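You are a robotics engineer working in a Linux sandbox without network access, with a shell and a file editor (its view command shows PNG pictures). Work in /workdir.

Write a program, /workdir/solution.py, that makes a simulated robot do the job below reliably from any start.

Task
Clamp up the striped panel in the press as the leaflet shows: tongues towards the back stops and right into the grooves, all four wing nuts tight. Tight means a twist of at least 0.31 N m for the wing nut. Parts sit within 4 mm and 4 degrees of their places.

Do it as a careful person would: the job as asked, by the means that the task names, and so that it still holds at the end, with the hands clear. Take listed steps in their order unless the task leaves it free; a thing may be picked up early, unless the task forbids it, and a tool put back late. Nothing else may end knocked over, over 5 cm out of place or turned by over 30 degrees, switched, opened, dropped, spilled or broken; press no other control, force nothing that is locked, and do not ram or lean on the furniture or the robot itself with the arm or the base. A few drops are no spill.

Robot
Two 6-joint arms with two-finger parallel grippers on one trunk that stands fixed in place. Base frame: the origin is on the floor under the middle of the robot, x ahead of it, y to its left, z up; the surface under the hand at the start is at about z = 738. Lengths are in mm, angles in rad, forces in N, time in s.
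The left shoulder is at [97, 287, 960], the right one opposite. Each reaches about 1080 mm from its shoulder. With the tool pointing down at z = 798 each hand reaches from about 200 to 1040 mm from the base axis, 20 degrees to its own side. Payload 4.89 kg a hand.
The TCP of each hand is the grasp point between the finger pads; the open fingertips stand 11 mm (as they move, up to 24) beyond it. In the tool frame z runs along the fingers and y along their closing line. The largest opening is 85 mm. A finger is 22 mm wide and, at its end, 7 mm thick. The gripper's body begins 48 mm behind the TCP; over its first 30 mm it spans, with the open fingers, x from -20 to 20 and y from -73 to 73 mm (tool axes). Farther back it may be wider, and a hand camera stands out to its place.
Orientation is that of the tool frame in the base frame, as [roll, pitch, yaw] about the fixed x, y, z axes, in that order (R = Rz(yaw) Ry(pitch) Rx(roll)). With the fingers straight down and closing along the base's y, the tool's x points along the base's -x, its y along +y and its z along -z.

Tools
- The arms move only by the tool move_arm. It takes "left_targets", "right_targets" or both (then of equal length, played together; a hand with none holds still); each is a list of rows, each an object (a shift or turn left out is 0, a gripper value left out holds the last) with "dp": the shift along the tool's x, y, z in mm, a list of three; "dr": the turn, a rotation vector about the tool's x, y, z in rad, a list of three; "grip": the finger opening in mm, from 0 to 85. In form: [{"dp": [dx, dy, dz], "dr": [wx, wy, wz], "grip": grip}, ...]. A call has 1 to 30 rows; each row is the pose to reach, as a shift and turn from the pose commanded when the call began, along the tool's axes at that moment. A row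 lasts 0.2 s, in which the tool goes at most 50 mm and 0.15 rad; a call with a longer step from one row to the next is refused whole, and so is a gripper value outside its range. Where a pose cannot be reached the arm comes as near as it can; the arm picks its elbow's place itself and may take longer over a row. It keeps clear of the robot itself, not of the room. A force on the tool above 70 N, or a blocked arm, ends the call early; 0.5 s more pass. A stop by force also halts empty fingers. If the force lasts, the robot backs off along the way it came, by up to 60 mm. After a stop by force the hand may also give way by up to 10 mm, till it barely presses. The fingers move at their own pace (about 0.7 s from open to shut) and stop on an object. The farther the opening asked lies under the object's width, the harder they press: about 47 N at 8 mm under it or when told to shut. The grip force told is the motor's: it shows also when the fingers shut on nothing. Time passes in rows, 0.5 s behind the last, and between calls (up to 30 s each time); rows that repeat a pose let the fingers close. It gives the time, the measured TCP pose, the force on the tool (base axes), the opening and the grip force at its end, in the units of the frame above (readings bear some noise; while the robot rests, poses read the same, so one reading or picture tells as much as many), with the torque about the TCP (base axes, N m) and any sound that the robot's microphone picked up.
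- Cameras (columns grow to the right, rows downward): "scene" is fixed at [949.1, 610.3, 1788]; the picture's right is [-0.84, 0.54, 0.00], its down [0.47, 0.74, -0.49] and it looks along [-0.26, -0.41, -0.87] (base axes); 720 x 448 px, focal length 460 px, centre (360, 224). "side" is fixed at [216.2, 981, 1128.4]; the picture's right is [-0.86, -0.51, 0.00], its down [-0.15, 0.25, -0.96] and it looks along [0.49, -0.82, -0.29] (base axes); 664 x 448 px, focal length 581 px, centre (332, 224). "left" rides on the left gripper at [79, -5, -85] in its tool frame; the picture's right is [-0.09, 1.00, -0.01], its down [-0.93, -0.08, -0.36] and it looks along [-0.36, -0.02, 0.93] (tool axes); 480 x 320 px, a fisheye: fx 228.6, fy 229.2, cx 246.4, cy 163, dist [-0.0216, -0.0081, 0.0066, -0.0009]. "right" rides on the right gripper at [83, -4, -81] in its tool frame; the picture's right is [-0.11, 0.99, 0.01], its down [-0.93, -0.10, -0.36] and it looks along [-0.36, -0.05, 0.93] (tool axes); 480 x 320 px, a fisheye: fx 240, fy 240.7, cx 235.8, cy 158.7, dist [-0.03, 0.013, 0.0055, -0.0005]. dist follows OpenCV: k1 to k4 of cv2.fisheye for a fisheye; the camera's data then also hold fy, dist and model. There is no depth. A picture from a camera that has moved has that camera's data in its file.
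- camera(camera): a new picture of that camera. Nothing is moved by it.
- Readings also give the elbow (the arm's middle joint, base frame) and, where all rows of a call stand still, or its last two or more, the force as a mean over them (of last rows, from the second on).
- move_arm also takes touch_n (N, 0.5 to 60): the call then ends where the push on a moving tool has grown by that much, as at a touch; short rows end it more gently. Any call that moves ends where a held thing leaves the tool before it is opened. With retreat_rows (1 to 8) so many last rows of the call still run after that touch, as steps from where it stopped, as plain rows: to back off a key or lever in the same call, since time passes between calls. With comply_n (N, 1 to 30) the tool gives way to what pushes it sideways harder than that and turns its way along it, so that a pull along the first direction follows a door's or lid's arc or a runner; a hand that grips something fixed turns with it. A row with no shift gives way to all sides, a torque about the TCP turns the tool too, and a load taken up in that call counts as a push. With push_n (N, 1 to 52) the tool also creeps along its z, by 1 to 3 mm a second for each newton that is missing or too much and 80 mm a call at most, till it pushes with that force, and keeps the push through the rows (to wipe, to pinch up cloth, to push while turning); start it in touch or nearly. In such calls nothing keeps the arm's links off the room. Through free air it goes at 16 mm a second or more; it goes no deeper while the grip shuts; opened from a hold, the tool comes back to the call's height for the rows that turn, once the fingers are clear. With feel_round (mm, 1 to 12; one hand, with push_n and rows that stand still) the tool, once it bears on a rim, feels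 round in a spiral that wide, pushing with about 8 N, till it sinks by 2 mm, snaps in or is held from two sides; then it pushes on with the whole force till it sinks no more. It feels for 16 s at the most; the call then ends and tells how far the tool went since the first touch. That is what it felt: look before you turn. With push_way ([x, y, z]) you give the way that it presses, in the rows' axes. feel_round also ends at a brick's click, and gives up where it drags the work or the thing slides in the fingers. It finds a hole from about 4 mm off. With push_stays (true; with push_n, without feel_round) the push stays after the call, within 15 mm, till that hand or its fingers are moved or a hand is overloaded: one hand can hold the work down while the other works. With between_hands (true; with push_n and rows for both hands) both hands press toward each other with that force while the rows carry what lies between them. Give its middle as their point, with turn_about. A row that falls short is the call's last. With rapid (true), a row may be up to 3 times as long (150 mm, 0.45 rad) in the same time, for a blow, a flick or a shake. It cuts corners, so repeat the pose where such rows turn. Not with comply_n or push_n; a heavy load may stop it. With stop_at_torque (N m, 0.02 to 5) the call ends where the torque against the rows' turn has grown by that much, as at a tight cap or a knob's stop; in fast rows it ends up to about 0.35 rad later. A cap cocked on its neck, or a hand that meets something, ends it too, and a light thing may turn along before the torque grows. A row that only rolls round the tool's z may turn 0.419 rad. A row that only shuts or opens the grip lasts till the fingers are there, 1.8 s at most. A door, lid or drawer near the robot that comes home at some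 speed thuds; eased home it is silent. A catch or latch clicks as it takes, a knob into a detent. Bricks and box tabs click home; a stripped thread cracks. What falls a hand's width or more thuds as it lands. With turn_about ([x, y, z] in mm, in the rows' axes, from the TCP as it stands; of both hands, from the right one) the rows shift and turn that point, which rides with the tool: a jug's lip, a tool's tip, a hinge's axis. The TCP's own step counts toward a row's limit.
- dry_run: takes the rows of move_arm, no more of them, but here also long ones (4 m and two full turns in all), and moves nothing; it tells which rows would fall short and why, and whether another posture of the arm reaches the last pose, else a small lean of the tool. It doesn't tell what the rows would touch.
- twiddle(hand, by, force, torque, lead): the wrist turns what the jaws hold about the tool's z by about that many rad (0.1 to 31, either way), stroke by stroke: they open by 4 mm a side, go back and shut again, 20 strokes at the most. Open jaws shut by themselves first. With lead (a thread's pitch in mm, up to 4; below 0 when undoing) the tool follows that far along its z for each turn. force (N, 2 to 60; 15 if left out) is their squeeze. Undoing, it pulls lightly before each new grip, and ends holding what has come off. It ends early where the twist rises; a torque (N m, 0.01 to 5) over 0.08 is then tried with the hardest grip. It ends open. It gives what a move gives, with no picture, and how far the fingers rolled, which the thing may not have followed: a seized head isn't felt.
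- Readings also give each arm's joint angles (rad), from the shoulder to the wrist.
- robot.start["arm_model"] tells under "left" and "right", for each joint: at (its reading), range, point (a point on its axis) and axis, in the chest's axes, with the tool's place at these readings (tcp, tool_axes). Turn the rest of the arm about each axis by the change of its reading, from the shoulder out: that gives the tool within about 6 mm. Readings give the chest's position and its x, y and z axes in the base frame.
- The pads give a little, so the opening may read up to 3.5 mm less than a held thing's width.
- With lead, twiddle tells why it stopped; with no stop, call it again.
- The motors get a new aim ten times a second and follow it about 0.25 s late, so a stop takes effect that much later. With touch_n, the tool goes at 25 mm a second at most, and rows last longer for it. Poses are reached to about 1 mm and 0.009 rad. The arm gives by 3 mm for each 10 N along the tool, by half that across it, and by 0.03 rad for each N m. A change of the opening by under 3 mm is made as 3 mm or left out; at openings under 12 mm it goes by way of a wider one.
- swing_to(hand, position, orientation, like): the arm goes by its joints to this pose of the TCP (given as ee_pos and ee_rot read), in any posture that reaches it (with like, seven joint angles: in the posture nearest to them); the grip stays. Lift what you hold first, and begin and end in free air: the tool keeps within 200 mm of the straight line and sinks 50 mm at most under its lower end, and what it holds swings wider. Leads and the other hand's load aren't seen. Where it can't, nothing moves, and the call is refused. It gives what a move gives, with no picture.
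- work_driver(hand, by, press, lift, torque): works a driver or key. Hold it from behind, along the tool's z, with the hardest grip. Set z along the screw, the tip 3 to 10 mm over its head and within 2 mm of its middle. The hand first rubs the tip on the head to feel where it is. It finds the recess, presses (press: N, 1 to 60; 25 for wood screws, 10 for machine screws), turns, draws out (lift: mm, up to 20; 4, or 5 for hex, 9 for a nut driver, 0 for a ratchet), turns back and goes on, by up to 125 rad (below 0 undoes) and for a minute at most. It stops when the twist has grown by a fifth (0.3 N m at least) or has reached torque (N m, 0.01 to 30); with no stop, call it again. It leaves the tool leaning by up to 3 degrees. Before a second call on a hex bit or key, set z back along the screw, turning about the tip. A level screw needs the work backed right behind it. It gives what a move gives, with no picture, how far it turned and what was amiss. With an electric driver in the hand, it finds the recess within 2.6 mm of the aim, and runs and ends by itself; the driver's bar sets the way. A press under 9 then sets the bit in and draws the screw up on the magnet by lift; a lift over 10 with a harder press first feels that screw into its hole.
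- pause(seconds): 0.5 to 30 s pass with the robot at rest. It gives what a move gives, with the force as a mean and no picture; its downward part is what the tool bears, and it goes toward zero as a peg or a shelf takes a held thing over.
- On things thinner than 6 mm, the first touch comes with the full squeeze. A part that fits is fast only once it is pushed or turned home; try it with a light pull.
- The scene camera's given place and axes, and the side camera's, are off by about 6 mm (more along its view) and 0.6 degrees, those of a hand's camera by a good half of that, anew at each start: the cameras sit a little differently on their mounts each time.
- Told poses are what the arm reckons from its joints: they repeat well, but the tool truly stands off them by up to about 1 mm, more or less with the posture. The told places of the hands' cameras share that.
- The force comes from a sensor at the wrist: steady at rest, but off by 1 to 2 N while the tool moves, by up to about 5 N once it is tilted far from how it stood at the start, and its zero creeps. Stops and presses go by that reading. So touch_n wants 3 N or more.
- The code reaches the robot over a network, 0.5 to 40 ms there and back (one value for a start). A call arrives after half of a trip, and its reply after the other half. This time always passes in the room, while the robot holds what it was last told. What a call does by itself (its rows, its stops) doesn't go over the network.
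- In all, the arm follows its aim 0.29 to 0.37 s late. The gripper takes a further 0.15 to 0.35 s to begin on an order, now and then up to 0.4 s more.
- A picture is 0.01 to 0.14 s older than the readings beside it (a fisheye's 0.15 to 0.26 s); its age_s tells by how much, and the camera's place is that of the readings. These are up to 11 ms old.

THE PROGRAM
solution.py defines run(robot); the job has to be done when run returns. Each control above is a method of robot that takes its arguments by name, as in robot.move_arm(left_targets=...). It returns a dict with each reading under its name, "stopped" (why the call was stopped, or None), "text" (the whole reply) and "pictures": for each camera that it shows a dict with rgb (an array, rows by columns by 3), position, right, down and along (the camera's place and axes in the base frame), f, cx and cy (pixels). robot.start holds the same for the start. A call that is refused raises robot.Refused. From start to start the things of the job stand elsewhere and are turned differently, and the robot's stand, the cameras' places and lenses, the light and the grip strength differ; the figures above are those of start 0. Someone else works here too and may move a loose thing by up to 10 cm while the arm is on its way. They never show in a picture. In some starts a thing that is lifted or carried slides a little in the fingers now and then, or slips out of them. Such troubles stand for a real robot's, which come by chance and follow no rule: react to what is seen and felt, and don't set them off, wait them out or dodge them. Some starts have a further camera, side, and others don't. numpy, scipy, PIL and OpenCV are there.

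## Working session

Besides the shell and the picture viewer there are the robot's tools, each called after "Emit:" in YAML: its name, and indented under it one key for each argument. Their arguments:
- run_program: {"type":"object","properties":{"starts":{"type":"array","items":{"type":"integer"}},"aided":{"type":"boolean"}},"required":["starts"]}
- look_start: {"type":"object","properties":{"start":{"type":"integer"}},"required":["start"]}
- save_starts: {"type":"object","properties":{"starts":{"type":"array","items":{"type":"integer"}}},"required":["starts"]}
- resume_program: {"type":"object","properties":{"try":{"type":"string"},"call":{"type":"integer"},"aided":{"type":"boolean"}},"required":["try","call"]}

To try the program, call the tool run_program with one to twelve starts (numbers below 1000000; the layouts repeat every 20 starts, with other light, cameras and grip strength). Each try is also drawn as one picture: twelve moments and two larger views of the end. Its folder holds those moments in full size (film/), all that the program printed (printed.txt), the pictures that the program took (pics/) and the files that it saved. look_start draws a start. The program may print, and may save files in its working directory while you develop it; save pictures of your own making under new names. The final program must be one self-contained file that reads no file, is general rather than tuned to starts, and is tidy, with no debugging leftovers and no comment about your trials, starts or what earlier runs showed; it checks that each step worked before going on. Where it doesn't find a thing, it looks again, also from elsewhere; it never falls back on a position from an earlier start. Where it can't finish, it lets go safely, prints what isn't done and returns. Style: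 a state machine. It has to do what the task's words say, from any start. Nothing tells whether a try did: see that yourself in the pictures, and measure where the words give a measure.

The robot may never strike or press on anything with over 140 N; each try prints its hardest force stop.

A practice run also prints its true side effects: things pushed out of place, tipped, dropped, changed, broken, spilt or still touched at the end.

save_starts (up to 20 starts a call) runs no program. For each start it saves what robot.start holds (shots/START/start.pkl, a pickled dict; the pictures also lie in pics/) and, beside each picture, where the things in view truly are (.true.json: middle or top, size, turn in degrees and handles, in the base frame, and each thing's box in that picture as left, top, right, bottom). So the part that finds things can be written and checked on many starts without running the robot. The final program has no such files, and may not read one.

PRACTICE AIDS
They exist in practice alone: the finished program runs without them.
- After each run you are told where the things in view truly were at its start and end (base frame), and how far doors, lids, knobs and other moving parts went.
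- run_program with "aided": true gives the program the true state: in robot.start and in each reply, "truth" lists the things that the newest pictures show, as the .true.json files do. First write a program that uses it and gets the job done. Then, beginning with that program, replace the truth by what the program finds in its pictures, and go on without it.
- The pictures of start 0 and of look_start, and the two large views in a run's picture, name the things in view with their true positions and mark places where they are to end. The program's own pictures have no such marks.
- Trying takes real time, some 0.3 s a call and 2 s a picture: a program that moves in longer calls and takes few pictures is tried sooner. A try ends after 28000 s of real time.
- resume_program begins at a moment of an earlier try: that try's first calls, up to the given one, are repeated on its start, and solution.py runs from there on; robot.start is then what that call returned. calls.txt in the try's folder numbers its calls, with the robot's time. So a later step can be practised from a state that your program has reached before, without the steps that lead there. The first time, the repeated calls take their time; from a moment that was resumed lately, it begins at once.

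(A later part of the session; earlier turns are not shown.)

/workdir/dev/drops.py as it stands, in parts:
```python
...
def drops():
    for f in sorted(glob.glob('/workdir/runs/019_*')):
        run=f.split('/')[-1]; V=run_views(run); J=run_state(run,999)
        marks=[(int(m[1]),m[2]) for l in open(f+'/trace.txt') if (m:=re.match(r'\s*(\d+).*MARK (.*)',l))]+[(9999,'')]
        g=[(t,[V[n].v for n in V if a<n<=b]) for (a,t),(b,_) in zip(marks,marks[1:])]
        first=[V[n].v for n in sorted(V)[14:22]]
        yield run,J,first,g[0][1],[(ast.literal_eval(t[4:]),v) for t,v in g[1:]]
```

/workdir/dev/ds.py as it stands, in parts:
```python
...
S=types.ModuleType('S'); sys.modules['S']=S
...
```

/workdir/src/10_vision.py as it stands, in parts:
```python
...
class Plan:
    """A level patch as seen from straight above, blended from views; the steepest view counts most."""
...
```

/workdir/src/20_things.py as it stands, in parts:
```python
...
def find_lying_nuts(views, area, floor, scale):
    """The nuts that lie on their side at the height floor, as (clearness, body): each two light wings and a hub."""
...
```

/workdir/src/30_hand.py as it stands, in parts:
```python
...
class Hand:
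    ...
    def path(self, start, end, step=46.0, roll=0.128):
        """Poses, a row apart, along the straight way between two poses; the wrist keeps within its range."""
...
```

```bash
cd /workdir && sed -n 1,330p src/50_job.py
```

```text
# ---------------------------------------------------------------- the workbench: seeing, carrying, taking and laying down

class Bench:
    """Both hands, and what is known about the things on the table."""

    SURVEY_POSTS = (((780, 250, 352, 0.25), (800, 480, 352, 0.25), (540, 480, 352, 0.0), (500, 200, 352, -0.1)),
                    ((700, 60, 340, 0.0), (850, 380, 300, 0.1), (680, 590, 280, 0.0), (460, 380, 280, -0.2),
                     (480, 60, 280, -0.2)))

    def __init__(self, robot):
        self.hands = self.left, self.right = Hand(robot, "left"), Hand(robot, "right")
        self.press = self.leaflet = None
        self.loose = []
        self.staves, self.bars = [], []  # the bodies that lie in the press
        self.screws = [Screw(x, y) for y in (RAIL_Y, -RAIL_Y) for x in (STUD_X, -STUD_X)]
        self.phantoms = []  # places where a close look showed nothing

    @property
    def table(self):
        return self.press.place[2] if self.press else ROUGH_TABLE_HEIGHT

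    def fixtures(self):
        """The bodies that must not be touched in passing."""
        nuts = [screw.nut(self.press) for screw in self.screws if screw.caught_at]
        return [body for body in (self.press, self.leaflet) if body] + self.staves + self.bars + nuts

    def neighbours(self, part):
        return [other.body for other in self.loose if other is not part]

    def park(self, hand):
        place = np.array([480.0, hand.side * 480.0, self.table + 352])
        if np.linalg.norm(hand.aim - place) > 30:
            hand.move(place, pointing_down(0.0), via=self.route(hand, (place, pointing_down(0.0)), hand.gap))

    def route(self, hand, end, gap):
        """The stations of the lowest way to a pose that passes well above everything."""
        start, outside = (hand.aim, hand.aim_axes), hand.outside(gap)
        bodies = self.fixtures() + self.neighbours(hand.part)
        for height in np.arange(max(start[0][2], end[0][2]), self.table + 450, 20):
            via = [hand.within_reach(np.r_[place[:2], height], axes) for place, axes in (start, end)]
            swept = np.concatenate([place + outside @ axes.T for place, axes in [via[0], *hand.path(*via, 25.0, 0.17)]])
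            if swept[:, 2].min() > self.table + 48 and clearance(swept, bodies) > 14:
                return [pose for pose, near in zip(via, (start, end)) if np.linalg.norm(pose[0] - near[0]) > 1]
        raise Stuck(f"there is no free way for the {hand.name} hand")

    def travel(self, hand, place, axes, grip=None, rest=3):
        self.park(self.left if hand is self.right else self.right)
        end = hand.within_reach(np.array(place, float), axes)
        hand.move(*end, via=self.route(hand, end, max(hand.gap, grip or 0)), grip=grip, rest=rest)

    def look_from(self, hand, place, yaw, lean=0.0):
        self.travel(hand, place, pointing_down(yaw, lean), grip=WIDE_OPEN)
        return hand.look()

    def look_at(self, hand, place, axes, height):
        """A picture from at least this height over a place, and higher where something stands in the way."""
        place = np.r_[place[:2], self.table + height]
        while place[2] < self.table + 350 and clearance(place + hand.outside(WIDE_OPEN) @ axes.T, self.fixtures()) < 15:
            place[2] += 10
        self.travel(hand, place, axes, grip=WIDE_OPEN)
        return hand.look()

    def nearer_hand(self, place):
        return max(self.hands, key=lambda hand: hand.spare_reach(place, pointing_down(0.0)))

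    def calibrate(self, hand):
        """Fits the press, and with it the true place of the hand's camera, to pictures from all round."""
        for x, y in ((690, 30), (760, -60), (620, 110)):
            views = [self.look_from(hand, [x, hand.side * y, self.table + 372], 0.0)]
            press = self.press or find_press(views[0], self.table)
            if not press:
                continue
            for *offset, yaw, lean in ((-20, 0, 195, 1.5, 0.0), (-90, -70, 145, 0.8, 0.3), (-130, 0, 135, 0.0, 0.6),
                                       (-90, 70, 145, -0.8, 0.3), (-20, 0, 195, -1.5, 0.0), (0, 0, 165, 0.0, -0.25)):
                views.append(self.look_from(hand, press.place + offset, yaw, lean))
            press, support = fit(press, views, [20, 20, 20, 0, 0, 0.1, 0.05], (12, 8, 5, 3, 2, 2), mount=hand.mount)
            if support > 0.7:
                self.press = hand.press = press
                return
            hand.mount[:] = 0.0
        raise Stuck("the press was not found")

    def survey_views(self, posts):
        views = []
        for hand in self.hands:
            own = [self.look_from(hand, [x, hand.side * y, self.table + height], 0.0, lean) for x, y, height, lean in posts]
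            if not hand.table_tone.any():
                plan = Plan(own, ((400, 900), sorted((hand.side * 150, hand.side * 600))), self.table, 8.0)
                hand.table_tone[:] = np.median(plan.tones[plan.seen], axis=0)
            views += own
        self.leaflet = find_leaflet(views, self.press) or self.leaflet
        for view, body in itertools.product(views, self.fixtures()):
            if body is not self.press:
                view.hide(body.corners)
        return views

    def survey(self, wanted):
        """Finds the loose parts, so many of each kind; where some are missing, it looks from further places."""
        def credit(entry):
            return entry[0] - 0.25 * sum(np.linalg.norm(entry[2].place - place) < 10 for place in self.phantoms)

        views = []
        for posts in self.SURVEY_POSTS:
            views += self.survey_views(posts)
            found, missing = [], list(wanted)
            for find, least in ((find_sticks, 0.5), (find_nuts, 0.0)):
                for clearness, kind, body in sorted(find(views, WORK_AREA, self.table, self.press.scale), key=credit)[::-1]:
                    taken = self.fixtures() + [part.body for part in found]
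                    if kind in missing and clearness > least and clearance(body.place + UP * 5, taken) > 8:
                        missing.remove(kind)
                        found.append(self.known_part(kind, body))
            if not missing:
                break
        self.loose = found

    def known_part(self, kind, body):
        """The part from before if it still lies there, so that it need not be inspected again."""
        for part in self.loose:
            if (part.kind == kind and np.linalg.norm(part.body.place - body.place) < 7
                    and abs(wrap(part.body.yaw - body.yaw, PI)) < 0.1):
                return part
        return Part(kind, body)

    def relocate(self, hand, part, views, leeway):
        """Fits a part to close pictures; it must lie within the leeway of where it was seen before."""
        before = Body(part.body.shape, [*part.body.place[:2], hand.press.place[2]], part.body.axes, part.body.scale)
        if part.kind == "nut":
            area = [(middle - 30, middle + 30) for middle in before.place[:2]]
            guesses = [body.turned(yaw=PI * (np.cos(body.yaw - before.yaw) < 0))
                       for clearness, _, body in find_nuts(views, area, before.place[2], before.scale) if clearness > 0.45]
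            guesses = guesses or [before]
            spread = [2, 2, 0, 0, 0, 0.1, 0]
        else:
            guesses = [before.shifted(y=shift) for shift in (0.0, -2.5, 2.5)]
            spread = [5, 3, 0, 0, 0, 0.03, 0]
        body, support = best_fit(guesses, views, spread, (3, 2, 2), [self.press])
        if support < 0.5 or np.linalg.norm(body.place - before.place) > leeway:
            self.phantoms.append(before.place)
            raise Mishap(f"the {part.kind} is no longer where it was")
        part.body = body

    def inspect(self, part):
        """Looks at a stave from above and from both sides, to tell its edges apart."""
        hand = self.nearer_hand(part.body.place)
        part.body = part.body.turned(yaw=PI * (np.cos(part.body.yaw - hand.heading(part.body.place)) < 0))
        place, yaw = part.body.place, part.body.yaw
        heading = hand.heading(place)
        views = {}
        for side in (1, 0, -1):
            facing = heading + np.clip(wrap(yaw - heading) - side * PI / 2, -2.5, 2.5)
            views[side] = self.look_at(hand, place - (not side) * 20 * part.body.axes[:, 0],
                                       pointing_down(facing, 0.6 * abs(side)), 112)
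        self.relocate(hand, part, list(views.values()), 12)
        others = self.fixtures() + self.neighbours(part)
        tongue = {side: tongue_sign(views[0], part.body, side, others) for side in (1, -1)}
        groove = {side: groove_sign(views[side], part.body, side, others) for side in (1, -1)}
        tongued = abs(tongue[1] - tongue[-1]) > 0.25
        back = max(tongue, key=tongue.get) if tongued else min(groove, key=groove.get)
        part.body = part.body.turned(yaw=PI * (back < 0))
        part.body.shape = TONGUED_STAVE if tongued else PLAIN_STAVE
        if part.kind == "walnut":
            clear = tongued
        else:
            clear = np.isfinite(groove[-back]) if tongued else groove[-back] - groove[back] > 0.06
        part.groove = groove[-back] if clear else None

    def roominess(self, part, grasp):
        """How much room the open hand has at a grasp, up to a comfortable 4 mm; a loose neighbour may be grazed."""
        place, axes = grasp.pose(part.body)
        points = place + gripper_surface(round(grasp.opening)) @ axes.T
        return min(4.0, clearance(points, self.fixtures()), 2.5 + clearance(points, self.neighbours(part)) / 2)

    def best_grasp(self, part, choices):
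        """Of the pairs of hand and grasp within reach, the roomiest and handiest, with its room."""
        rated = [(hand, grasp, self.roominess(part, grasp))
                 for hand, grasp in choices if hand.reaches(*grasp.pose(part.body), lift=60)]
        return max(rated, key=lambda entry: 2 * entry[2] - entry[1].awkwardness, default=(None, None, -np.inf))

    def pick(self, hand, part, grasp):
        """Takes a part, looking at it anew at each stage of the way down."""
        place, axes = grasp.pose(part.body)
        self.relocate(hand, part, [self.look_at(hand, place, axes, 115)], 12)
        place, axes = grasp.pose(part.body)
        hand.move(grip=grasp.opening)
        hand.move(place + UP * 30, axes, via=[hand.within_reach(np.r_[place[:2], hand.aim[2]], axes)], step=25, rest=3)
        self.relocate(hand, part, [hand.look()], 4)
        if hand.feel(grasp.pose(part.body)[0] - hand.aim, 8, step=4):
            raise Mishap(f"the fingers met something beside the {part.kind}")
        hand.move(rest=1)
        self.relocate(hand, part, [hand.look()], 4)
        hand.move(grip=0, rest=1)
        if abs(hand.gap - grasp.width) > 3:
            hand.release(grasp.opening)
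            part.groove = None
            raise Mishap(f"the {part.kind} has another width than it seemed to have")
        self.loose.remove(part)
        hand.part = part
        hand.hold(part.body)
        nominal = Body(part.body.shape, -grasp.offset @ grasp.axes, grasp.axes.T, part.body.scale)
        hand.load.place[1], hand.load.axes = nominal.place[1], nominal.axes
        hand.rise(60, step=20)

    def sight_load(self, hand, view):
        """Sees how the part sits in the fingers, where it may have slid; gives how far that is from before."""
        held = hand.held_body()
        between_pads = abs(hand.load.axes[1]).round()
        spread = np.r_[6 - 5.3 * between_pads, 0.01 + 0.1 * between_pads, 0]
        body, support = fit(held, [view], np.minimum(spread, [1, 1, 0.1, 1, 1, 1, 0]), (4, 3, 2))
        slid = [held.shifted(*hand.load.axes.T @ [x, 0, z]) for z in (0, 6) for x in (0, -4, 4, -8, 8, -12, 12)]
        guesses = [held] + [guess for guess in slid[1:] if view.project(guess.corners)[:, 1].min() > 8]
        other, other_support = best_fit(guesses, [view], spread, (8, 5, 3, 2))
        if max(support, other_support) < 0.55:
            raise Mishap(f"the {hand.part.kind} sits askew in the fingers")
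        hand.hold(other if other_support > support + 0.08 else body)

    def bring(self, hand, target, height):
        """Carries the load to a height over its target in the press, and lines it up there by sight."""
        place, axes = tool_pose(hand.load, target)
        self.travel(hand, place + UP * (height + 12), axes)
        view = hand.look()
        self.sight_load(hand, view)
        press, _ = fit(hand.press, [view], [1, 1, 0.5, 0, 0, 0.003, 0], (4, 2, 2), [hand.held_body(), *self.staves, *self.bars])
        above = Body(target.shape, press.world(hand.press.local(target.place)) + UP * height,
                     press.axes @ hand.press.axes.T @ target.axes, target.scale)
        hand.move(*tool_pose(hand.load, above), step=10, rest=1)
        for _ in range(3):
            error = (above.place - hand.held_body().place) * [1, 1, 0]
            if np.linalg.norm(error) < 0.35:
                break
            hand.move(hand.aim + 0.8 * error, rest=1)

    def lower(self, hand, target, force=5):
        """Lowers the load until it bears; gives by how much it then stands above its target."""
        hand.feel(-UP * (hand.held_body().place[2] - target.place[2] + 8), force)
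        return hand.held_body().place[2] - target.place[2]

    def free_spot(self, hand):
        """A place on the table in front of the press where the load will lie with room all round."""
        scale, bodies = self.press.scale, self.fixtures() + self.neighbours(None)
        spots = [Body(hand.load.shape, hand.press.place + hand.press.axes @ [x, y, 0], turn_z(hand.press.yaw + yaw), scale)
                 for y in (0, 70, -70, 140, -140, 210, -210, 280) for x in (-225, -285) for yaw in (PI / 2, -PI / 2)]
        spots = [spot for spot in spots if hand.reaches(*tool_pose(hand.load, spot), lift=60)]
        return max(spots, key=lambda spot: min(clearance(spot.surface(), bodies), 60))

    def put_aside(self, hand):
        part, spot = hand.part, self.free_spot(hand)
        place, axes = tool_pose(hand.load, spot)
        self.travel(hand, place + UP * 30, axes, rest=1)
        self.lower(hand, spot)
        part.body = spot
        self.loose.append(part)
        hand.release(hand.gap + 12)
        hand.rise(60)

    def shift(self, part):
        """Brings a part that is hard to get at to a free place, where both hands reach it."""
        hand = self.nearer_hand(part.body.place)
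        grasps = nut_grasps(part, 0.0) if part.kind == "nut" else stick_grasps(hand, part)
        _, grasp, room = self.best_grasp(part, itertools.product([hand], grasps))
        if room < -1:
            raise Stuck(f"a {part.kind} lies where no hand can take it")
        self.pick(hand, part, grasp)
        self.put_aside(hand)

    def fetch(self, parts, hands, grasps, targets):
        """Takes one of the parts so that it can go to one of its targets; gives the hand and the target.

        Where none can be taken so, one is shifted to a free place instead, and None is given.
        """
        def target_for(hand, grasp):
            target = min(targets(hand.press), key=lambda body: abs(hand.wrist_turn(*grasp.pose(body))))
            return target if hand.reaches(*grasp.pose(target), lift=30) else None

        for part in parts:
            ranked = sorted(hands, key=lambda hand: hand is not self.nearer_hand(part.body.place))
            hand, grasp, room = self.best_grasp(part, [(hand, grasp) for hand in ranked for grasp in grasps(hand, part)
                                                       if grasp.fit_for_work and target_for(hand, grasp)])
            if room > 2:
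                self.pick(hand, part, grasp)
                return hand, target_for(hand, grasp)
        self.shift(parts[0])
        return None


# ---------------------------------------------------------------- the job, as a state machine

class Job(Bench):
    """Each state is a method that does one step, checks it and gives the next state."""

    STAVE_KINDS = ("pine", "walnut", "pine", "walnut", "pine")
    BED = 36.0  # the height at which the staves bear on the rails
    SPANNER_GAP, BACKLASH = 24.0, 0.68  # the fingers turn a nut like a fork, standing either side of its wings
    FREE_RUN = 7 * PI  # so far a nut turns without reaching the bar
    SNUG, TIGHT = 0.12, 0.52  # N m
    PATIENCE = 14

    def __init__(self, robot):
        super().__init__(robot)
        self.robot = robot
        self.staves_home = 0
        self.mishaps = 0

    def run(self):
        state = self.find_bearings
        while state:
            try:
                state = state()
            except (Mishap, self.robot.Refused) as trouble:
                print(f"Trouble: {trouble}.")
                self.mishaps += 1
                state = self.recover if self.mishaps <= self.PATIENCE else self.withdraw
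            except Stuck as trouble:
                print(f"Cannot go on: {trouble}.")
                state = self.withdraw

    def find_bearings(self):
        for hand in (self.right, self.left):
            if not hand.press:
                self.calibrate(hand)
        self.survey([*self.STAVE_KINDS[len(self.staves):], *["bar"] * (2 - len(self.bars)),
                     *["nut" for screw in self.screws if not screw.caught_at]])
        return self.choose_step

    def choose_step(self):
        if self.staves_home < len(self.staves):
            return self.push_home
        if any(part.needs_inspection for part in self.loose):
            return self.sort_staves
```

```bash
cd /workdir && sed -n 331,610p src/50_job.py
```

```text
        if len(self.staves) < len(self.STAVE_KINDS):
            return self.lay_stave
        if len(self.bars) < 2:
            return self.lay_bar
        if any(screw.caught_at and screw.turned < self.FREE_RUN - 1 and not screw.twist for screw in self.screws):
            return self.run_down
        if not all(screw.caught_at for screw in self.screws):
            return self.start_nut
        if not all(screw.tight for screw in self.screws):
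            return self.tighten
        return self.withdraw

    def stock(self, kind, count=1):
        """The loose parts of a kind, the nearest to the front of the press first."""
        parts = [part for part in self.loose if part.kind == kind]
        if len(parts) < count:
            raise Mishap(f"a {kind} is missing")
        return sorted(parts, key=lambda part: np.linalg.norm(part.body.place - self.press.world([-200, 0, 0])))

    def sort_staves(self):
        part = max((part for part in self.loose if part.needs_inspection), key=lambda part: -part.body.place[1])
        self.inspect(part)
        if part.needs_inspection:
            self.shift(part)
            self.inspect(part)
        if part.needs_inspection:
            raise Mishap(f"the edges of a {part.kind} stave cannot be told apart")
        return self.choose_step

    def staves_for(self, row):
        """The panel runs from the pine with no tongue at the stops to the pine with no groove in front."""
        if self.STAVE_KINDS[row] == "walnut":
            return self.stock("walnut")
        pines = self.stock("pine", self.STAVE_KINDS[row:].count("pine"))
        if sum(not part.tongued for part in pines) != (row == 0):
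            for part in pines:
                part.groove = None
            raise Mishap("the pine staves' edges do not add up")
        return [min(pines, key=lambda part: (part.tongued, -part.groove))]

    def stave_seat(self, press, row):
        place = press.world([STOP_X - STAVE_WIDTH * (row + 0.5), FENCE_Y - HALF_LENGTH, self.BED])
        return Body(TONGUED_STAVE if row else PLAIN_STAVE, place, press.axes @ turn_z(-PI / 2), press.scale)

    def lay_stave(self):
        """Sets the next stave on the rails, short of its seat, and slides its end up to the line of the fence."""
        row = len(self.staves)
        taken = self.fetch(self.staves_for(row), self.hands, stick_grasps,
                           lambda press: [self.stave_seat(press, row).shifted(6, -26 if row else -50)])
        if not taken:
            return self.choose_step
        hand, target = taken
        self.bring(hand, target, 17)
        if abs(self.lower(hand, target)) > 5:
            raise Mishap("the stave does not lie on the rails")
        hand.rise(1.0)
        hand.feel(hand.press.axes[:, 1] * 5.2, 4, step=1.5)
        self.staves.append(hand.held_body())
        hand.release(hand.gap + 8)
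        hand.rise(34)
        return self.push_home

    def push(self, hand, face, way, distance, forces):
        """Pushes a stave along a way with the back of a finger, until the foot of its face has come so far, to a point."""
        axes = min((pointing_down(np.arctan2(way[1], way[0]) + side * PI / 2) for side in (1, -1)),
                   key=lambda axes: abs(hand.wrist_turn(face, axes)) + np.linalg.norm(rotvec(axes.T @ hand.axes)) / 2)
        home = face - way * FINGER_THICKNESS + UP * (fingertip(0.0) + 1)
        start = home - way * (distance + 6)
        self.travel(hand, start + UP * 40, axes, grip=0, rest=2)
        if hand.feel(start - hand.aim, 6, step=5):
            raise Mishap("the fingers met something beside the stave")
        if distance > 8:
            hand.feel(home - way * 8 - hand.aim, 15, step=5)
        for force in forces:
            hand.feel(home + way * (force / 3 + 3) - hand.aim, force, step=1.2)
            if (home - hand.place) @ way < 1.5:
                break
        hand.move(hand.place - way * 8, axes)

    def sight_stave(self, hand, row):
        """Sees where a stave lies on the rails; gives how far it is from the fence and from its seat."""
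        seat, before = self.stave_seat(hand.press, row), self.staves[row]
        axes = min((pointing_down(seat.yaw + yaw) for yaw in (0, PI)), key=lambda axes: np.linalg.norm(rotvec(axes.T @ hand.axes)))
        view = self.look_at(hand, seat.place + axes[:, 0] * 20, axes, 150)
        guesses = [Body(PLAIN_STAVE, seat.world([seat.local(before.place)[0], -short, 0]), seat.axes, seat.scale)
                   for short in (0, 4, 8, 12, 16, 20, 25)]
        stave, support = best_fit(guesses, [view], [5, 5, 0, 0, 0, 0.03, 0], (7, 4, 2), [hand.press])
        if support < 0.5:
            raise Mishap("the stave cannot be made out on the rails")
        self.staves[row] = stave
        along, across, _ = seat.local(stave.place)
        return along, abs(across) + HALF_LENGTH * abs(wrap(stave.yaw - seat.yaw))

    def push_home(self):
        """Pushes the newest stave against the stops or into the groove, and endwise against the fence if need be."""
        row = len(self.staves) - 1
        hand = min(self.hands, key=lambda hand: np.linalg.norm(hand.place - self.press.place))
        seat = self.stave_seat(hand.press, row)
        forward, leftward, _ = hand.press.axes.T
        self.push(hand, seat.world([0, -STAVE_WIDTH / 2, 0]), forward, (seat.place - self.staves[row].place) @ forward, (22, 48))
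        along, across = self.sight_stave(hand, row)
        if along > 2 and across < 2:
            self.push(self.right, self.stave_seat(self.right.press, row).world([HALF_LENGTH, 0, 0]), leftward, along, (12, 30))
            self.push(hand, seat.world([0, -STAVE_WIDTH / 2, 0]), forward, 2.0, (22, 48))
            along, across = self.sight_stave(hand, row)
        if abs(along) > 3 or across > 2:
            raise Mishap("the stave is not home")
        self.staves_home += 1
        return self.choose_step

    def lay_bar(self):
        """Threads a bar on a pair of studs and lowers it on to the panel."""
        bars = self.stock("bar")
        if self.bars:
            side = -np.sign(self.press.local(self.bars[0].place)[1])
        else:
            side = np.sign(self.press.local(bars[0].body.place)[1])
        taken = self.fetch(bars, self.hands, stick_grasps, lambda press: [
            Body(BAR, press.world([0, side * RAIL_Y, self.BED + STAVE_HEIGHT]), turn_z(press.yaw + yaw), press.scale)
            for yaw in (0, PI)])
        if not taken:
            return self.choose_step
        hand, seat = taken
        studs = (STUD_TOP - self.BED - STAVE_HEIGHT) * seat.scale
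        for x, y, yaw in ((0, 0, 0), (0, 0, 0), (0, 0.8, 0), (0, -0.8, 0), (0, 0, 0.008), (0, 0, -0.008), (1, 0, 0), (-1, 0, 0)):
            target = seat.shifted(x, y).turned(yaw=yaw)
            self.bring(hand, target, studs + 4)
            if self.lower(hand, target) < 4:
                self.bars.append(seat)
                hand.release(hand.gap + 14)
                hand.rise(50)
                return self.choose_step
        raise Mishap("the bar does not go over the studs")

    def stance(self, hand, screw):
        """The direction in which a hand faces a stud, and the least lean with which it reaches it."""
        place = screw.top(hand.press) + UP * 55
        yaw = hand.heading(place)
        leans = [lean for lean in np.arange(0, 0.41, 0.02) if hand.spare_reach(place, pointing_down(yaw, lean)) > 16]
        return yaw, min(leans, default=np.inf)

    def start_nut(self):
        """Sets a nut on a bare stud, gives it a first turn and tries it with a light pull."""
        screw = next(screw for screw in self.screws if not screw.caught_at)
        nuts = self.stock("nut")
        nearer = self.nearer_hand(nuts[0].body.place)
        hand = min(self.hands, key=lambda hand: self.stance(hand, screw)[1] + 0.05 * (hand is not nearer))
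        yaw, lean = self.stance(hand, screw)
        if not np.isfinite(lean):
            raise Stuck(f"no hand reaches the {screw.name} stud")
        taken = self.fetch(nuts, [hand], lambda _, part: nut_grasps(part, lean), lambda press: [
            Body(NUT, screw.top(press), turn_z(yaw + quarter * PI / 2), press.scale) for quarter in range(4)])
        if not taken:
            return self.choose_step
        seat = taken[1]
        for _ in range(2):
            self.bring(hand, seat, 6)
            if self.lower(hand, seat, 3) < -7:
                continue
            hand.feel_round(4)
            nut = hand.held_body()
            if hand.feel(UP * 7, 4, step=1.2):
                screw.caught_at, screw.yaw = seat.place[2] - 1.7, nut.yaw
                hand.release(hand.gap + 14)
                return self.run_down
        raise Mishap("the nut does not take the thread")

    def engage(self, hand, screw):
        """Stands the fingers either side of a nut's wings, with the wrist wound back; gives how far they can turn it."""
        nut, (heading, lean) = screw.nut(hand.press), self.stance(hand, screw)
        wound = 1.2 + wrap(screw.yaw - heading - 1.2, PI)
        axes = pointing_down(heading, lean) @ turn_z(-wound)
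        place = nut.world([0, 0, 16]) - axes[:, 2] * (fingertip(self.SPANNER_GAP) - 7 * nut.scale)
        opening = WING_SPAN * nut.scale + 14
        if np.linalg.norm(hand.aim - place) < 12:
            hand.release(opening)
            hand.roll(hand.wrist_turn(hand.aim, hand.aim_axes) - hand.wrist_turn(place, axes), 0.4)
            hand.move(place, axes)
        else:
            self.disengage()
            self.travel(hand, place + UP * 34, axes, grip=opening, rest=1)
            if hand.feel(place - hand.aim, 8, step=5):
                raise Mishap(f"the fingers met something at the {screw.name} nut")
        hand.move(grip=self.SPANNER_GAP, rest=1)
        if hand.gap > self.SPANNER_GAP + 6:
            screw.yaw += PI / 2
            hand.release(opening)
            raise Mishap(f"the wings of the {screw.name} nut stand across the fingers")
        return wound + hand.WRIST_RANGE - self.BACKLASH

    def disengage(self):
        for hand in self.hands:
            if any(screw.caught_at and np.linalg.norm(hand.place - screw.top(self.press)) < 45 for screw in self.screws):
                hand.release(WING_SPAN * self.press.scale + 14)
                hand.rise(40)

    def stroke(self, hand, screw, angle, pace, twist=0.0):
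        """Turns a nut on by an angle at most: briskly until it resists, then in measured steps up to the twist.

        Notes the twist with which the nut resisted, and gives how far it turned.
        """
        def turned():
            return hand.wrist_turn(hand.place, start) - hand.wrist_turn(hand.place, hand.axes) - self.BACKLASH

        angle = min(angle, self.engage(hand, screw))
        start, zero = hand.aim_axes, hand.torque[2]
        hand.roll(self.BACKLASH - 0.3, 0.3)
        resisted = hand.roll(angle + 0.3, pace, stop_at_torque=self.SNUG + pace / 3)
        felt, step = 0.0, 0.04
        while resisted and felt < twist and turned() < angle:
            hand.roll(step, 0.13, rest=2)
            before, felt = felt, hand.torque[2] - zero
            step = 0.12 if before > self.SNUG and 0 <= felt - before + 0.03 < 2.5 * step else 0.04
        screw.twist = max(felt, self.SNUG) if resisted else 0.0
        screw.turned += max(turned(), 0.0)
        screw.yaw -= max(turned(), 0.0)
        return turned()

    def run_down(self):
        """Runs the newest nut down to just above the bar; one nut alone would tip the bar."""
        screw = next(screw for screw in self.screws if screw.caught_at and screw.turned < self.FREE_RUN - 1 and not screw.twist)
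        hand = min(self.hands, key=lambda hand: (np.linalg.norm(hand.place - screw.top(self.press)) > 60,
                                                 self.stance(hand, screw)[1]))
        while screw.turned < self.FREE_RUN - 0.1 and not screw.twist:
            self.stroke(hand, screw, self.FREE_RUN - screw.turned, 0.35)
        return self.choose_step

    def tighten(self):
        """Draws the two nuts of a bar down by turns, so that the bar stays level, until neither yields any more."""
        side = next(screw.y for screw in self.screws if not screw.tight)
        hand = self.left if side > 0 else self.right
        pair = [screw for screw in reversed(self.screws) if screw.y == side]
        while slack := [screw for screw in pair if not screw.twist]:
            screw = min(slack, key=lambda screw: screw.turned)
            if screw.turned > 2 * self.FREE_RUN:
                raise Stuck(f"the {screw.name} nut turns without getting tight")
            self.stroke(hand, screw, PI, 0.1)
        for twist in (self.TIGHT / 2, *[self.TIGHT] * 5):
            yielded = [self.stroke(hand, screw, PI, 0.04, twist) for screw in pair]
            if max(yielded) < 0.12 and min(screw.twist for screw in pair) >= self.TIGHT:
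                break
        else:
            raise Mishap("the nuts of a bar keep yielding")
        for screw in pair:
            screw.tight = True
        self.disengage()
        return self.choose_step

    def free_hands(self):
        """Lifts both hands clear, letting go of whatever is fast, and lays any load aside."""
        self.disengage()
        for hand in self.hands:
            if hand.place[2] < self.table + 140:
                if hand.feel(UP * 12, 12, step=3):
                    hand.release(hand.gap + 14)
                hand.rise(self.table + 155 - hand.place[2], step=5, touch_n=25)
            if hand.part:
                self.put_aside(hand)

    def recover(self):
        self.free_hands()
        return self.find_bearings

    def withdraw(self):
        try:
            self.free_hands()
            for hand in self.hands:
                self.park(hand)
        except (Mishap, Stuck, self.robot.Refused) as trouble:
            print(f"Trouble in withdrawing: {trouble}.")
        undone = [f"stave {row + 1} is not home" for row in range(self.staves_home, len(self.STAVE_KINDS))]
        undone += [f"bar {number + 1} is not laid" for number in range(len(self.bars), 2)]
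        undone += [f"the {screw.name} nut is not tight" for screw in self.screws if not screw.tight]
        print(f"Not done: {', '.join(undone)}." if undone else "The panel is clamped up.")


def run(robot):
    Job(robot).run()
```

```bash
cd /workdir; cat build.py; cat dev/trace.py; cat tmp/ed.py; cat tmp/x2.py; cat dev/drops.py; cat tmp/n1.py; cat dev/ds.py; ls runs
```

```text
"""build.py [final] | [resume TRY N FIRST [extra.py]]"""
import sys,glob,pickle
s=''.join(open(f).read() for f in sorted(glob.glob('/workdir/src/*.py')))
a=sys.argv[1:]
if a[:1]!=['final']: s+=open('/workdir/dev/trace.py').read()
if a[:1]==['resume']:
    s+='\n_RESUME=%r\n'%pickle.dumps((int(a[2]),pickle.load(open(f'/workdir/runs/{a[1]}/state_{a[2]}.pkl','rb')),a[3]))
    for f in a[4:]: s+=open(f).read()
elif a[:1]==['with']:
    for f in a[1:]: s+=open(f).read()
compile(s,'solution.py','exec'); open('/workdir/solution.py','w').write(s)


# ---- development tracing
import sys, pickle, time, traceback, builtins
np.set_printoptions(precision=2, suppress=True, linewidth=220)
_L = open('trace.txt', 'w'); _G = {'t': 0, 'n': 0, 'job': None, 'views': []}
def _log(*a):
    builtins.print('%4d %6.1f' % (_G['n'], _G['t']), *a, file=_L, flush=True)
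def print(*a):
    _log('PRINT', *a); builtins.print('[%d]' % _G['n'], *[str(x)[:70] for x in a])
def _rel(p):
    j = _G['job']
    return np.asarray(p) if not (j and j.press) else (np.asarray(p) - j.press.place) @ j.press.axes
class _Robot:
    def __init__(s, r): s.r = r; s.start = r.start; s.Refused = r.Refused
    def __getattr__(s, k):
        def f(**kw):
            o = getattr(s.r, k)(**kw); _G['n'] += 1; _G['t'] = o.get('time', _G['t'])
            ex = [l for l in o['text'].split('\n') if l and not l.startswith(('time', 'left_', 'right_', 'chest'))]
            if k != 'camera':
                h = 'left' if 'left_targets' in kw or kw.get('hand') == 'left' else 'right'
                _log('   .', h[0], len(kw.get(h + '_targets', ())), {a: b for a, b in kw.items() if 'targets' not in a} or '', _rel(o[h + '_ee_pos']), 'F', np.array(o[h + '_force']), 'Tz', o[h + '_ft_torque'][2], 'gap', o[h + '_finger_gap'], ' '.join(e[:110] for e in ex if not e.startswith(('stops so far', 'left joints', 'right joints'))))
            return o
        return f
def _wrap(cls, name, after=None, before=None):
    f = getattr(cls, name)
    @functools.wraps(f)
    def g(self, *a, **k):
        if before: before(self, *a, **k)
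        r = f(self, *a, **k)
        if after: _log(name, after(self, r, *a, **k))
        return r
    setattr(cls, name, g)
def _b(b): return '%s %.1f' % (_rel(b.place), np.degrees(b.yaw))
def _snap(name):
    def f(j):
        _log('STATE', name)
        rb = j.robot
        for o in (j, *j.hands): o.robot = None
        try: pickle.dump(_pack(j), open('state_%d.pkl' % _G['n'], 'wb'))
        finally:
            for o in (j, *j.hands): o.robot = rb
    return f
_SH = {k: v for k, v in globals().items() if isinstance(v, Shape)}
def _pack(o, memo=None):
    memo = {} if memo is None else memo
    if isinstance(o, Shape): return {'@shape': [k for k, v in _SH.items() if v is o][0]}
    if isinstance(o, (list, tuple)): return [_pack(x, memo) for x in o]
    if type(o).__name__ in ('Job', 'Hand', 'Body', 'Part', 'Screw', 'Grasp'):
        if id(o) not in memo:
            memo[id(o)] = d = {'@cls': type(o).__name__}; d.update({k: _pack(v, memo) for k, v in vars(o).items()})
        return memo[id(o)]
    return o
def _unpack(o, memo):
    if isinstance(o, list): return [_unpack(x, memo) for x in o]
    if isinstance(o, dict) and '@shape' in o: return _SH[o['@shape']]
    if isinstance(o, dict) and '@cls' in o:
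        if id(o) not in memo:
            memo[id(o)] = x = object.__new__(globals()[o['@cls']]); vars(x).update({k: _unpack(v, memo) for k, v in o.items() if k != '@cls'})
        return memo[id(o)]
    return o
for _n in 'find_bearings sort_staves lay_stave push_home lay_bar start_nut run_down tighten recover withdraw check_work'.split():
    if hasattr(Job, _n): _wrap(Job, _n, before=_snap(_n))
_wrap(Bench, 'calibrate', lambda s, r, h: (h.name, h.press.place, round(np.degrees(h.press.yaw), 2), round(h.press.scale * 260, 1), h.mount * [1, 1, 1, 1e3, 1e3, 1e3]))
_wrap(Bench, 'survey', lambda s, r, *a: '; '.join(p.kind + ' ' + _b(p.body) for p in s.loose))
_wrap(Bench, 'inspect', lambda s, r, p: (p.kind, p.tongued, p.groove, _b(p.body)))
_wrap(Bench, 'best_grasp', lambda s, r, p, c: '%s %s %s room %.1f' % (p.kind, r[0] and r[0].name, r[1] and '%s %s play %.1f' % (r[1].offset, r[1].axes[:, 2], r[1].opening - r[1].width), r[2]))
_wrap(Bench, 'sight_load', lambda s, r, h, *a: '%s %s %s slid %s mrad %s' % (h.part.kind, r, h.load.place, h.load.place - _G['lp'], (1e3 * rotvec(h.load.axes @ _G['la'].T)).round()), lambda s, h, *a: _G.update(la=h.load.axes, lp=h.load.place))
_wrap(Bench, 'lower', lambda s, r, *a, **k: round(r, 2))
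_wrap(Job, 'stroke', lambda s, r, h, sc, *a, **k: '%s adv %.2f half turns %.2f twist %.2f' % (sc.name, r, sc.turned / PI, sc.twist))
_wrap(Job, 'sight_stave', lambda s, r, *a: np.array(r))
Job.PATIENCE = 6
def _wf(name, fmt):
    f = globals()[name]
    def g(*a, **k):
        r = f(*a, **k)
        if sys._getframe(1).f_code.co_name != 'find_sticks': _log('  ', name, fmt(r, *a))
        return r
    globals()[name] = g
_wf('best_fit', lambda r, g, *a: '%s sup %.2f moved %s' % (_b(r[0]), r[1], g[0].local(r[0].place)))
_wf('tongue_sign', lambda r, *a: (a[2], round(r, 2)))
_wf('groove_sign', lambda r, *a: (a[2], round(r, 2)))
_look = Hand.look
def _look2(h):
    v = _look(h); _G['views'].append(dict(n=_G['n'], hand=h.name, place=h.place, axes=h.axes, gap=h.gap, view={**vars(v), 'rgb': v.rgb.astype(np.uint8), 'usable': np.packbits(v.usable)})); return v
Hand.look = _look2
def run(robot):
    rb = _Robot(robot); job = Job(rb)
    try:
        if '_RESUME' in globals():
            _G['n'], state, first = pickle.loads(_RESUME); old = _unpack(state, {})
            for new, h in zip(job.hands, old.hands): vars(h).update({k: v for k, v in vars(new).items() if k not in vars(h)})
            vars(job).update(vars(old))
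            for o in (job, *job.hands): o.robot = rb
            real = job.find_bearings
            def once():
                job.find_bearings = real
                return globals()[first](job) if first in globals() else getattr(job, first)
            job.find_bearings = once
        _G['job'] = job
        job.run()
    except Exception:
        _log(traceback.format_exc()); builtins.print(traceback.format_exc()[-600:])
    finally:
        pickle.dump(_G['views'], open('views.pkl', 'wb'))
def sub(path, old, new, count=1):
    s=open(path).read()
    assert s.count(old)>=1, (path, old)
    assert count!=1 or s.count(old)==1, ('many', path, old)
    open(path,'w').write(s.replace(old,new))
def method(path, name, new, indent='    '):
    """replace a def (with its body) by new text"""
    import re
    s=open(path).read()
    m=re.search(r'^'+indent+r'def '+name+r'\(.*?(?=^'+indent+r'(?:def |@)|^\S|\Z)' if indent else r'^def '+name+r'\(.*?\n(?=^[^\s)]|\Z)', s, re.S|re.M)
    assert m, name
    tail=m[0][len(m[0].rstrip()):]
    open(path,'w').write(s[:m.start()]+(new.strip('\n')+tail if new.strip() else '')+s[m.end():])
V,T,H,G,J=['/workdir/src/'+f for f in ('10_vision.py','20_things.py','30_hand.py','40_grasps.py','50_job.py')]

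def _exp(job):
    rng = np.random.default_rng(int(job.left.place[0] * 10))
    OUT = []; last = {}
    raw = job.robot.r
    class Spy:
        start = raw.start; Refused = raw.Refused
        def __getattr__(s, k):
            def f(**kw):
                o = getattr(raw, k)(**kw)
                if k == 'camera': OUT.append((_G['n'] + 1, o.get('truth')))
                return o
            return f
    job.robot.r = Spy()
    _real(job)
    hand = job.right
    spots = [(-250, -120), (-260, 40), (-60, -20), (30, 20)]
    for k, part in enumerate(job.stock('nut')):
        try:
            _, grasp, room = job.best_grasp(part, [(hand, g) for g in nut_grasps(part, 0.0)])
            job.pick(hand, part, grasp)
            p = job.press.world([*spots[k], 0]) if k < 3 else np.array([520., -420, job.table])
            job.travel(hand, p + UP * rng.uniform(100, 140), pointing_down(rng.uniform(-1.5, 1.5), (0.0, 0.7, 0.0, 0.35)[k]))
            hand.release(60); hand.move(rest=3)
        except (Mishap, Stuck) as e: _log('X', e); job.free_hands()
    _log('MARK survey')
    job.survey_views(job.SURVEY_POSTS[0])
    nuts = []
    for n, T in OUT[-8:]:
        for t in T or []:
            if t['name'] == 'wing nut' and not any(np.linalg.norm(np.subtract(t['centre'], u['centre'])) < 6 for u in nuts): nuts.append(t)
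    for t in nuts:
        _log('MARK nut', t)
        c = np.array(t['centre']); h = job.nearer_hand(c); hd = h.heading(c)
        for yaw, back, ht in ((0, 60, 130), (1.6, 0, 115), (-1.6, 0, 115), (0, 0, 70)):
            ax = pointing_down(hd + yaw)
            try: job.look_at(h, c - back * ax[:, 0], ax, ht)
            except (Mishap, Stuck) as e: _log('X', e)
    pickle.dump(OUT, open('truth.pkl', 'wb'))
    _snap('end')(job)
_real = Job.find_bearings
Job.find_bearings = _exp
import re,ast
from ds import *
def drops():
    for f in sorted(glob.glob('/workdir/runs/019_*')):
        run=f.split('/')[-1]; V=run_views(run); J=run_state(run,999)
        marks=[(int(m[1]),m[2]) for l in open(f+'/trace.txt') if (m:=re.match(r'\s*(\d+).*MARK (.*)',l))]+[(9999,'')]
        g=[(t,[V[n].v for n in V if a<n<=b]) for (a,t),(b,_) in zip(marks,marks[1:])]
        first=[V[n].v for n in sorted(V)[14:22]]
        yield run,J,first,g[0][1],[(ast.literal_eval(t[4:]),v) for t,v in g[1:]]
import sys; sys.path.insert(0,'dev')
from drops import *
rng=np.random.default_rng(0)
for run,J,first,sv,nuts in drops():
    sc=J.press.scale; tz=J.press.place[2]; t0=time.time()
    C=[(c,b,'s') for c,b in S.find_standing_nuts(sv,S.WORK_AREA,tz,sc)]+[(c,b,'l') for c,b in S.find_lying_nuts(sv,S.WORK_AREA,tz,sc)]
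    C.sort(key=lambda e:-e[0]); taken=[J.press,J.leaflet]+[p.body for p in J.loose if p.kind!='nut']; o=[]
    for c,b,k in C:
        if S.clearance(b.middle,taken)>8:
            taken.append(b); tr=[t for t,_ in nuts if np.linalg.norm(b.middle-t['centre'])<15]
            o.append(f"{k}{c:.2f}"+(f"*{tr[0]['tilt']}" if tr else '@%d,%d'%tuple(J.press.local(b.place)[:2])))
    print(run,'%.1fs'%(time.time()-t0),' '.join(o[:12]))
    for t,vs in nuts:
        c=np.array(t['centre']); fl=tz+(5.5*sc if t['foot_top_z'][0]>tz+3 and abs(J.press.local(c)[:2]).max()<130 else 0)
        t0=time.time(); b,sh=S.identify_nut(vs[:3],np.r_[c[:2]+rng.normal(0,3,2),fl],sc); t1=time.time()-t0
        f=[S.identify_nut(vs[:3],np.r_[c[:2]+d,fl],sc)[1] for d in([-60,0],[0,-60])]
        print('   ',t['tilt'],round(np.degrees(b.tilt)),'%.2f'%sh,(b.middle-c).round(1),round(np.degrees(S.wrap(b.yaw-np.radians(t['yaw']),np.pi))),'near %.2f'%S.NutMatch(vs[3:],b.middle).fit(b)[1],'false',np.round(f,2),'%.1fs'%t1)
import os; os.environ['OMP_NUM_THREADS']='1'; os.environ['OPENBLAS_NUM_THREADS']='1'
import pickle,sys,numpy as np,types,glob,time,cv2
sys.path.insert(0,'/workdir/dev')
from mont import mont
from dbg import draw
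S=types.ModuleType('S'); sys.modules['S']=S
exec(compile(''.join(open(f).read() for f in sorted(glob.glob('/workdir/src/*.py'))),'all','exec'),S.__dict__)
np.set_printoptions(precision=2,suppress=True,linewidth=200)
SETS={int(f.split('start')[1].split('/')[0]):f for f in sorted(glob.glob('/workdir/runs/01[45]_start*/P.pkl'))}
def load(s): return pickle.load(open(SETS[s],'rb'))
def view(p,mount,tone=np.zeros(3)):
    v=S.View(p,mount,tone)
    for c in S.finger_hulls(p['gap'],1.5 if mount.any() else 6.0): v.hide(p['tcp']+c@p['tR'].T)
    return v
AB={'grooved pine stave':'G','walnut stave':'W','middle pine stave':'M','tongued pine stave':'T','red clamp bar':'B','wing nut':'n'}
def truths(P):
    out=[]
    for t in P['T']:
        if not any(np.linalg.norm(np.subtract(t['centre'],u['centre']))<6 for u in out): out.append(t)
    return out

C=pickle.load(open('/workdir/tmp/cal.pkl','rb'))
def setup(s):
    P=load(s); tone={}
    for h,sd in (('left',1),('right',-1)):
        pl=S.Plan([view(P[h+'s%d'%i],C[s,h][3]) for i in range(4)],((400,900),sorted((sd*150,sd*600))),740,8.)
        tone[h]=np.median(pl.tones[pl.seen],0)
    pl,yaw,sc,m,tz=C[s,'left']
    return P,S.Body(S.PRESS,pl,S.turn_z(yaw),sc),lambda k:view(P[k],C[s,P[k]['hand']][3],tone[P[k]['hand']])

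def run_views(run):
    """call number -> record with .v = View"""
    out={}
    for r in pickle.load(open(f'/workdir/runs/{run}/views.pkl','rb')):
        v=object.__new__(S.View); vars(v).update(r['view']); v.rgb=v.rgb.astype(np.float32)
        v.usable=np.unpackbits(v.usable)[:v.rgb.shape[0]*v.rgb.shape[1]].reshape(v.rgb.shape[:2])>0
        out[r['n']]=types.SimpleNamespace(v=v,**{k:r[k] for k in r if k!='view'})
    return out
def _unpack(o,memo):
    if isinstance(o,list): return [_unpack(x,memo) for x in o]
    if isinstance(o,dict) and '@shape' in o: return getattr(S,o['@shape'])
    if isinstance(o,dict) and '@cls' in o:
        if id(o) not in memo:
            memo[id(o)]=x=object.__new__(getattr(S,o['@cls'])); vars(x).update({k:_unpack(v,memo) for k,v in o.items() if k!='@cls'})
        return memo[id(o)]
    return o
def run_state(run,n):
    ns=sorted(int(f.split('_')[-1][:-4]) for f in glob.glob(f'/workdir/runs/{run}/state_*.pkl'))
    n=max(k for k in ns if k<=n)
    return _unpack(pickle.load(open(f'/workdir/runs/{run}/state_{n}.pkl','rb')),{})
002_start0
003_start0
004_start0
004_start2
004_start6
005_start0
006_start0
007_start0
008_start0
009_start0
010_start0
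011_start0
012_start0
014_start41
014_start42
014_start44
014_start45
015_start43
015_start46
015_start48
015_start49
015_start50
015_start51
015_start52
015_start53
015_start54
015_start56
015_start57
015_start58
016_start0
016_start41
016_start44
017_start60
017_start61
017_start62
017_start63
017_start64
017_start65
017_start66
017_start67
017_start68
017_start69
018_start60
019_start70
019_start71
019_start72
019_start73
019_start75
```

```bash
cd /workdir && cat > tmp/n2.py <<'E'
import sys; sys.path.insert(0,'dev')
from drops import *
ims=[]
for run,J,first,sv,nuts in drops():
    sc=J.press.scale; tz=J.press.place[2]
    pl=S.Plan(sv,S.WORK_AREA,tz,3.0)
    t=pl.tones; g=t[...,0]; im=np.stack([g+t[...,1],g,g-t[...,2]],-1); im=(np.clip(np.exp(im)*110,0,255)*pl.seen[...,None]).astype(np.uint8).copy()
    for c,b in S.find_lying_nuts(sv,S.WORK_AREA,tz,sc):
        cv2.circle(im,(int((b.place[1]+760)/3),int((b.place[0]-250)/3)),9,(255,0,0),1)
    for t,_ in nuts: cv2.circle(im,(int((t['centre'][1]+760)/3),int((t['centre'][0]-250)/3)),12,(0,255,0),1)
    ims.append(im[::-1,::-1])
ims.append(ims[0]*0)
from PIL import Image
Image.fromarray(np.vstack([np.hstack(ims[:3]),np.hstack(ims[3:])])).save('tmp/plan_a.png')
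E
python3 tmp/n2.py
```

```text
(no output)
```

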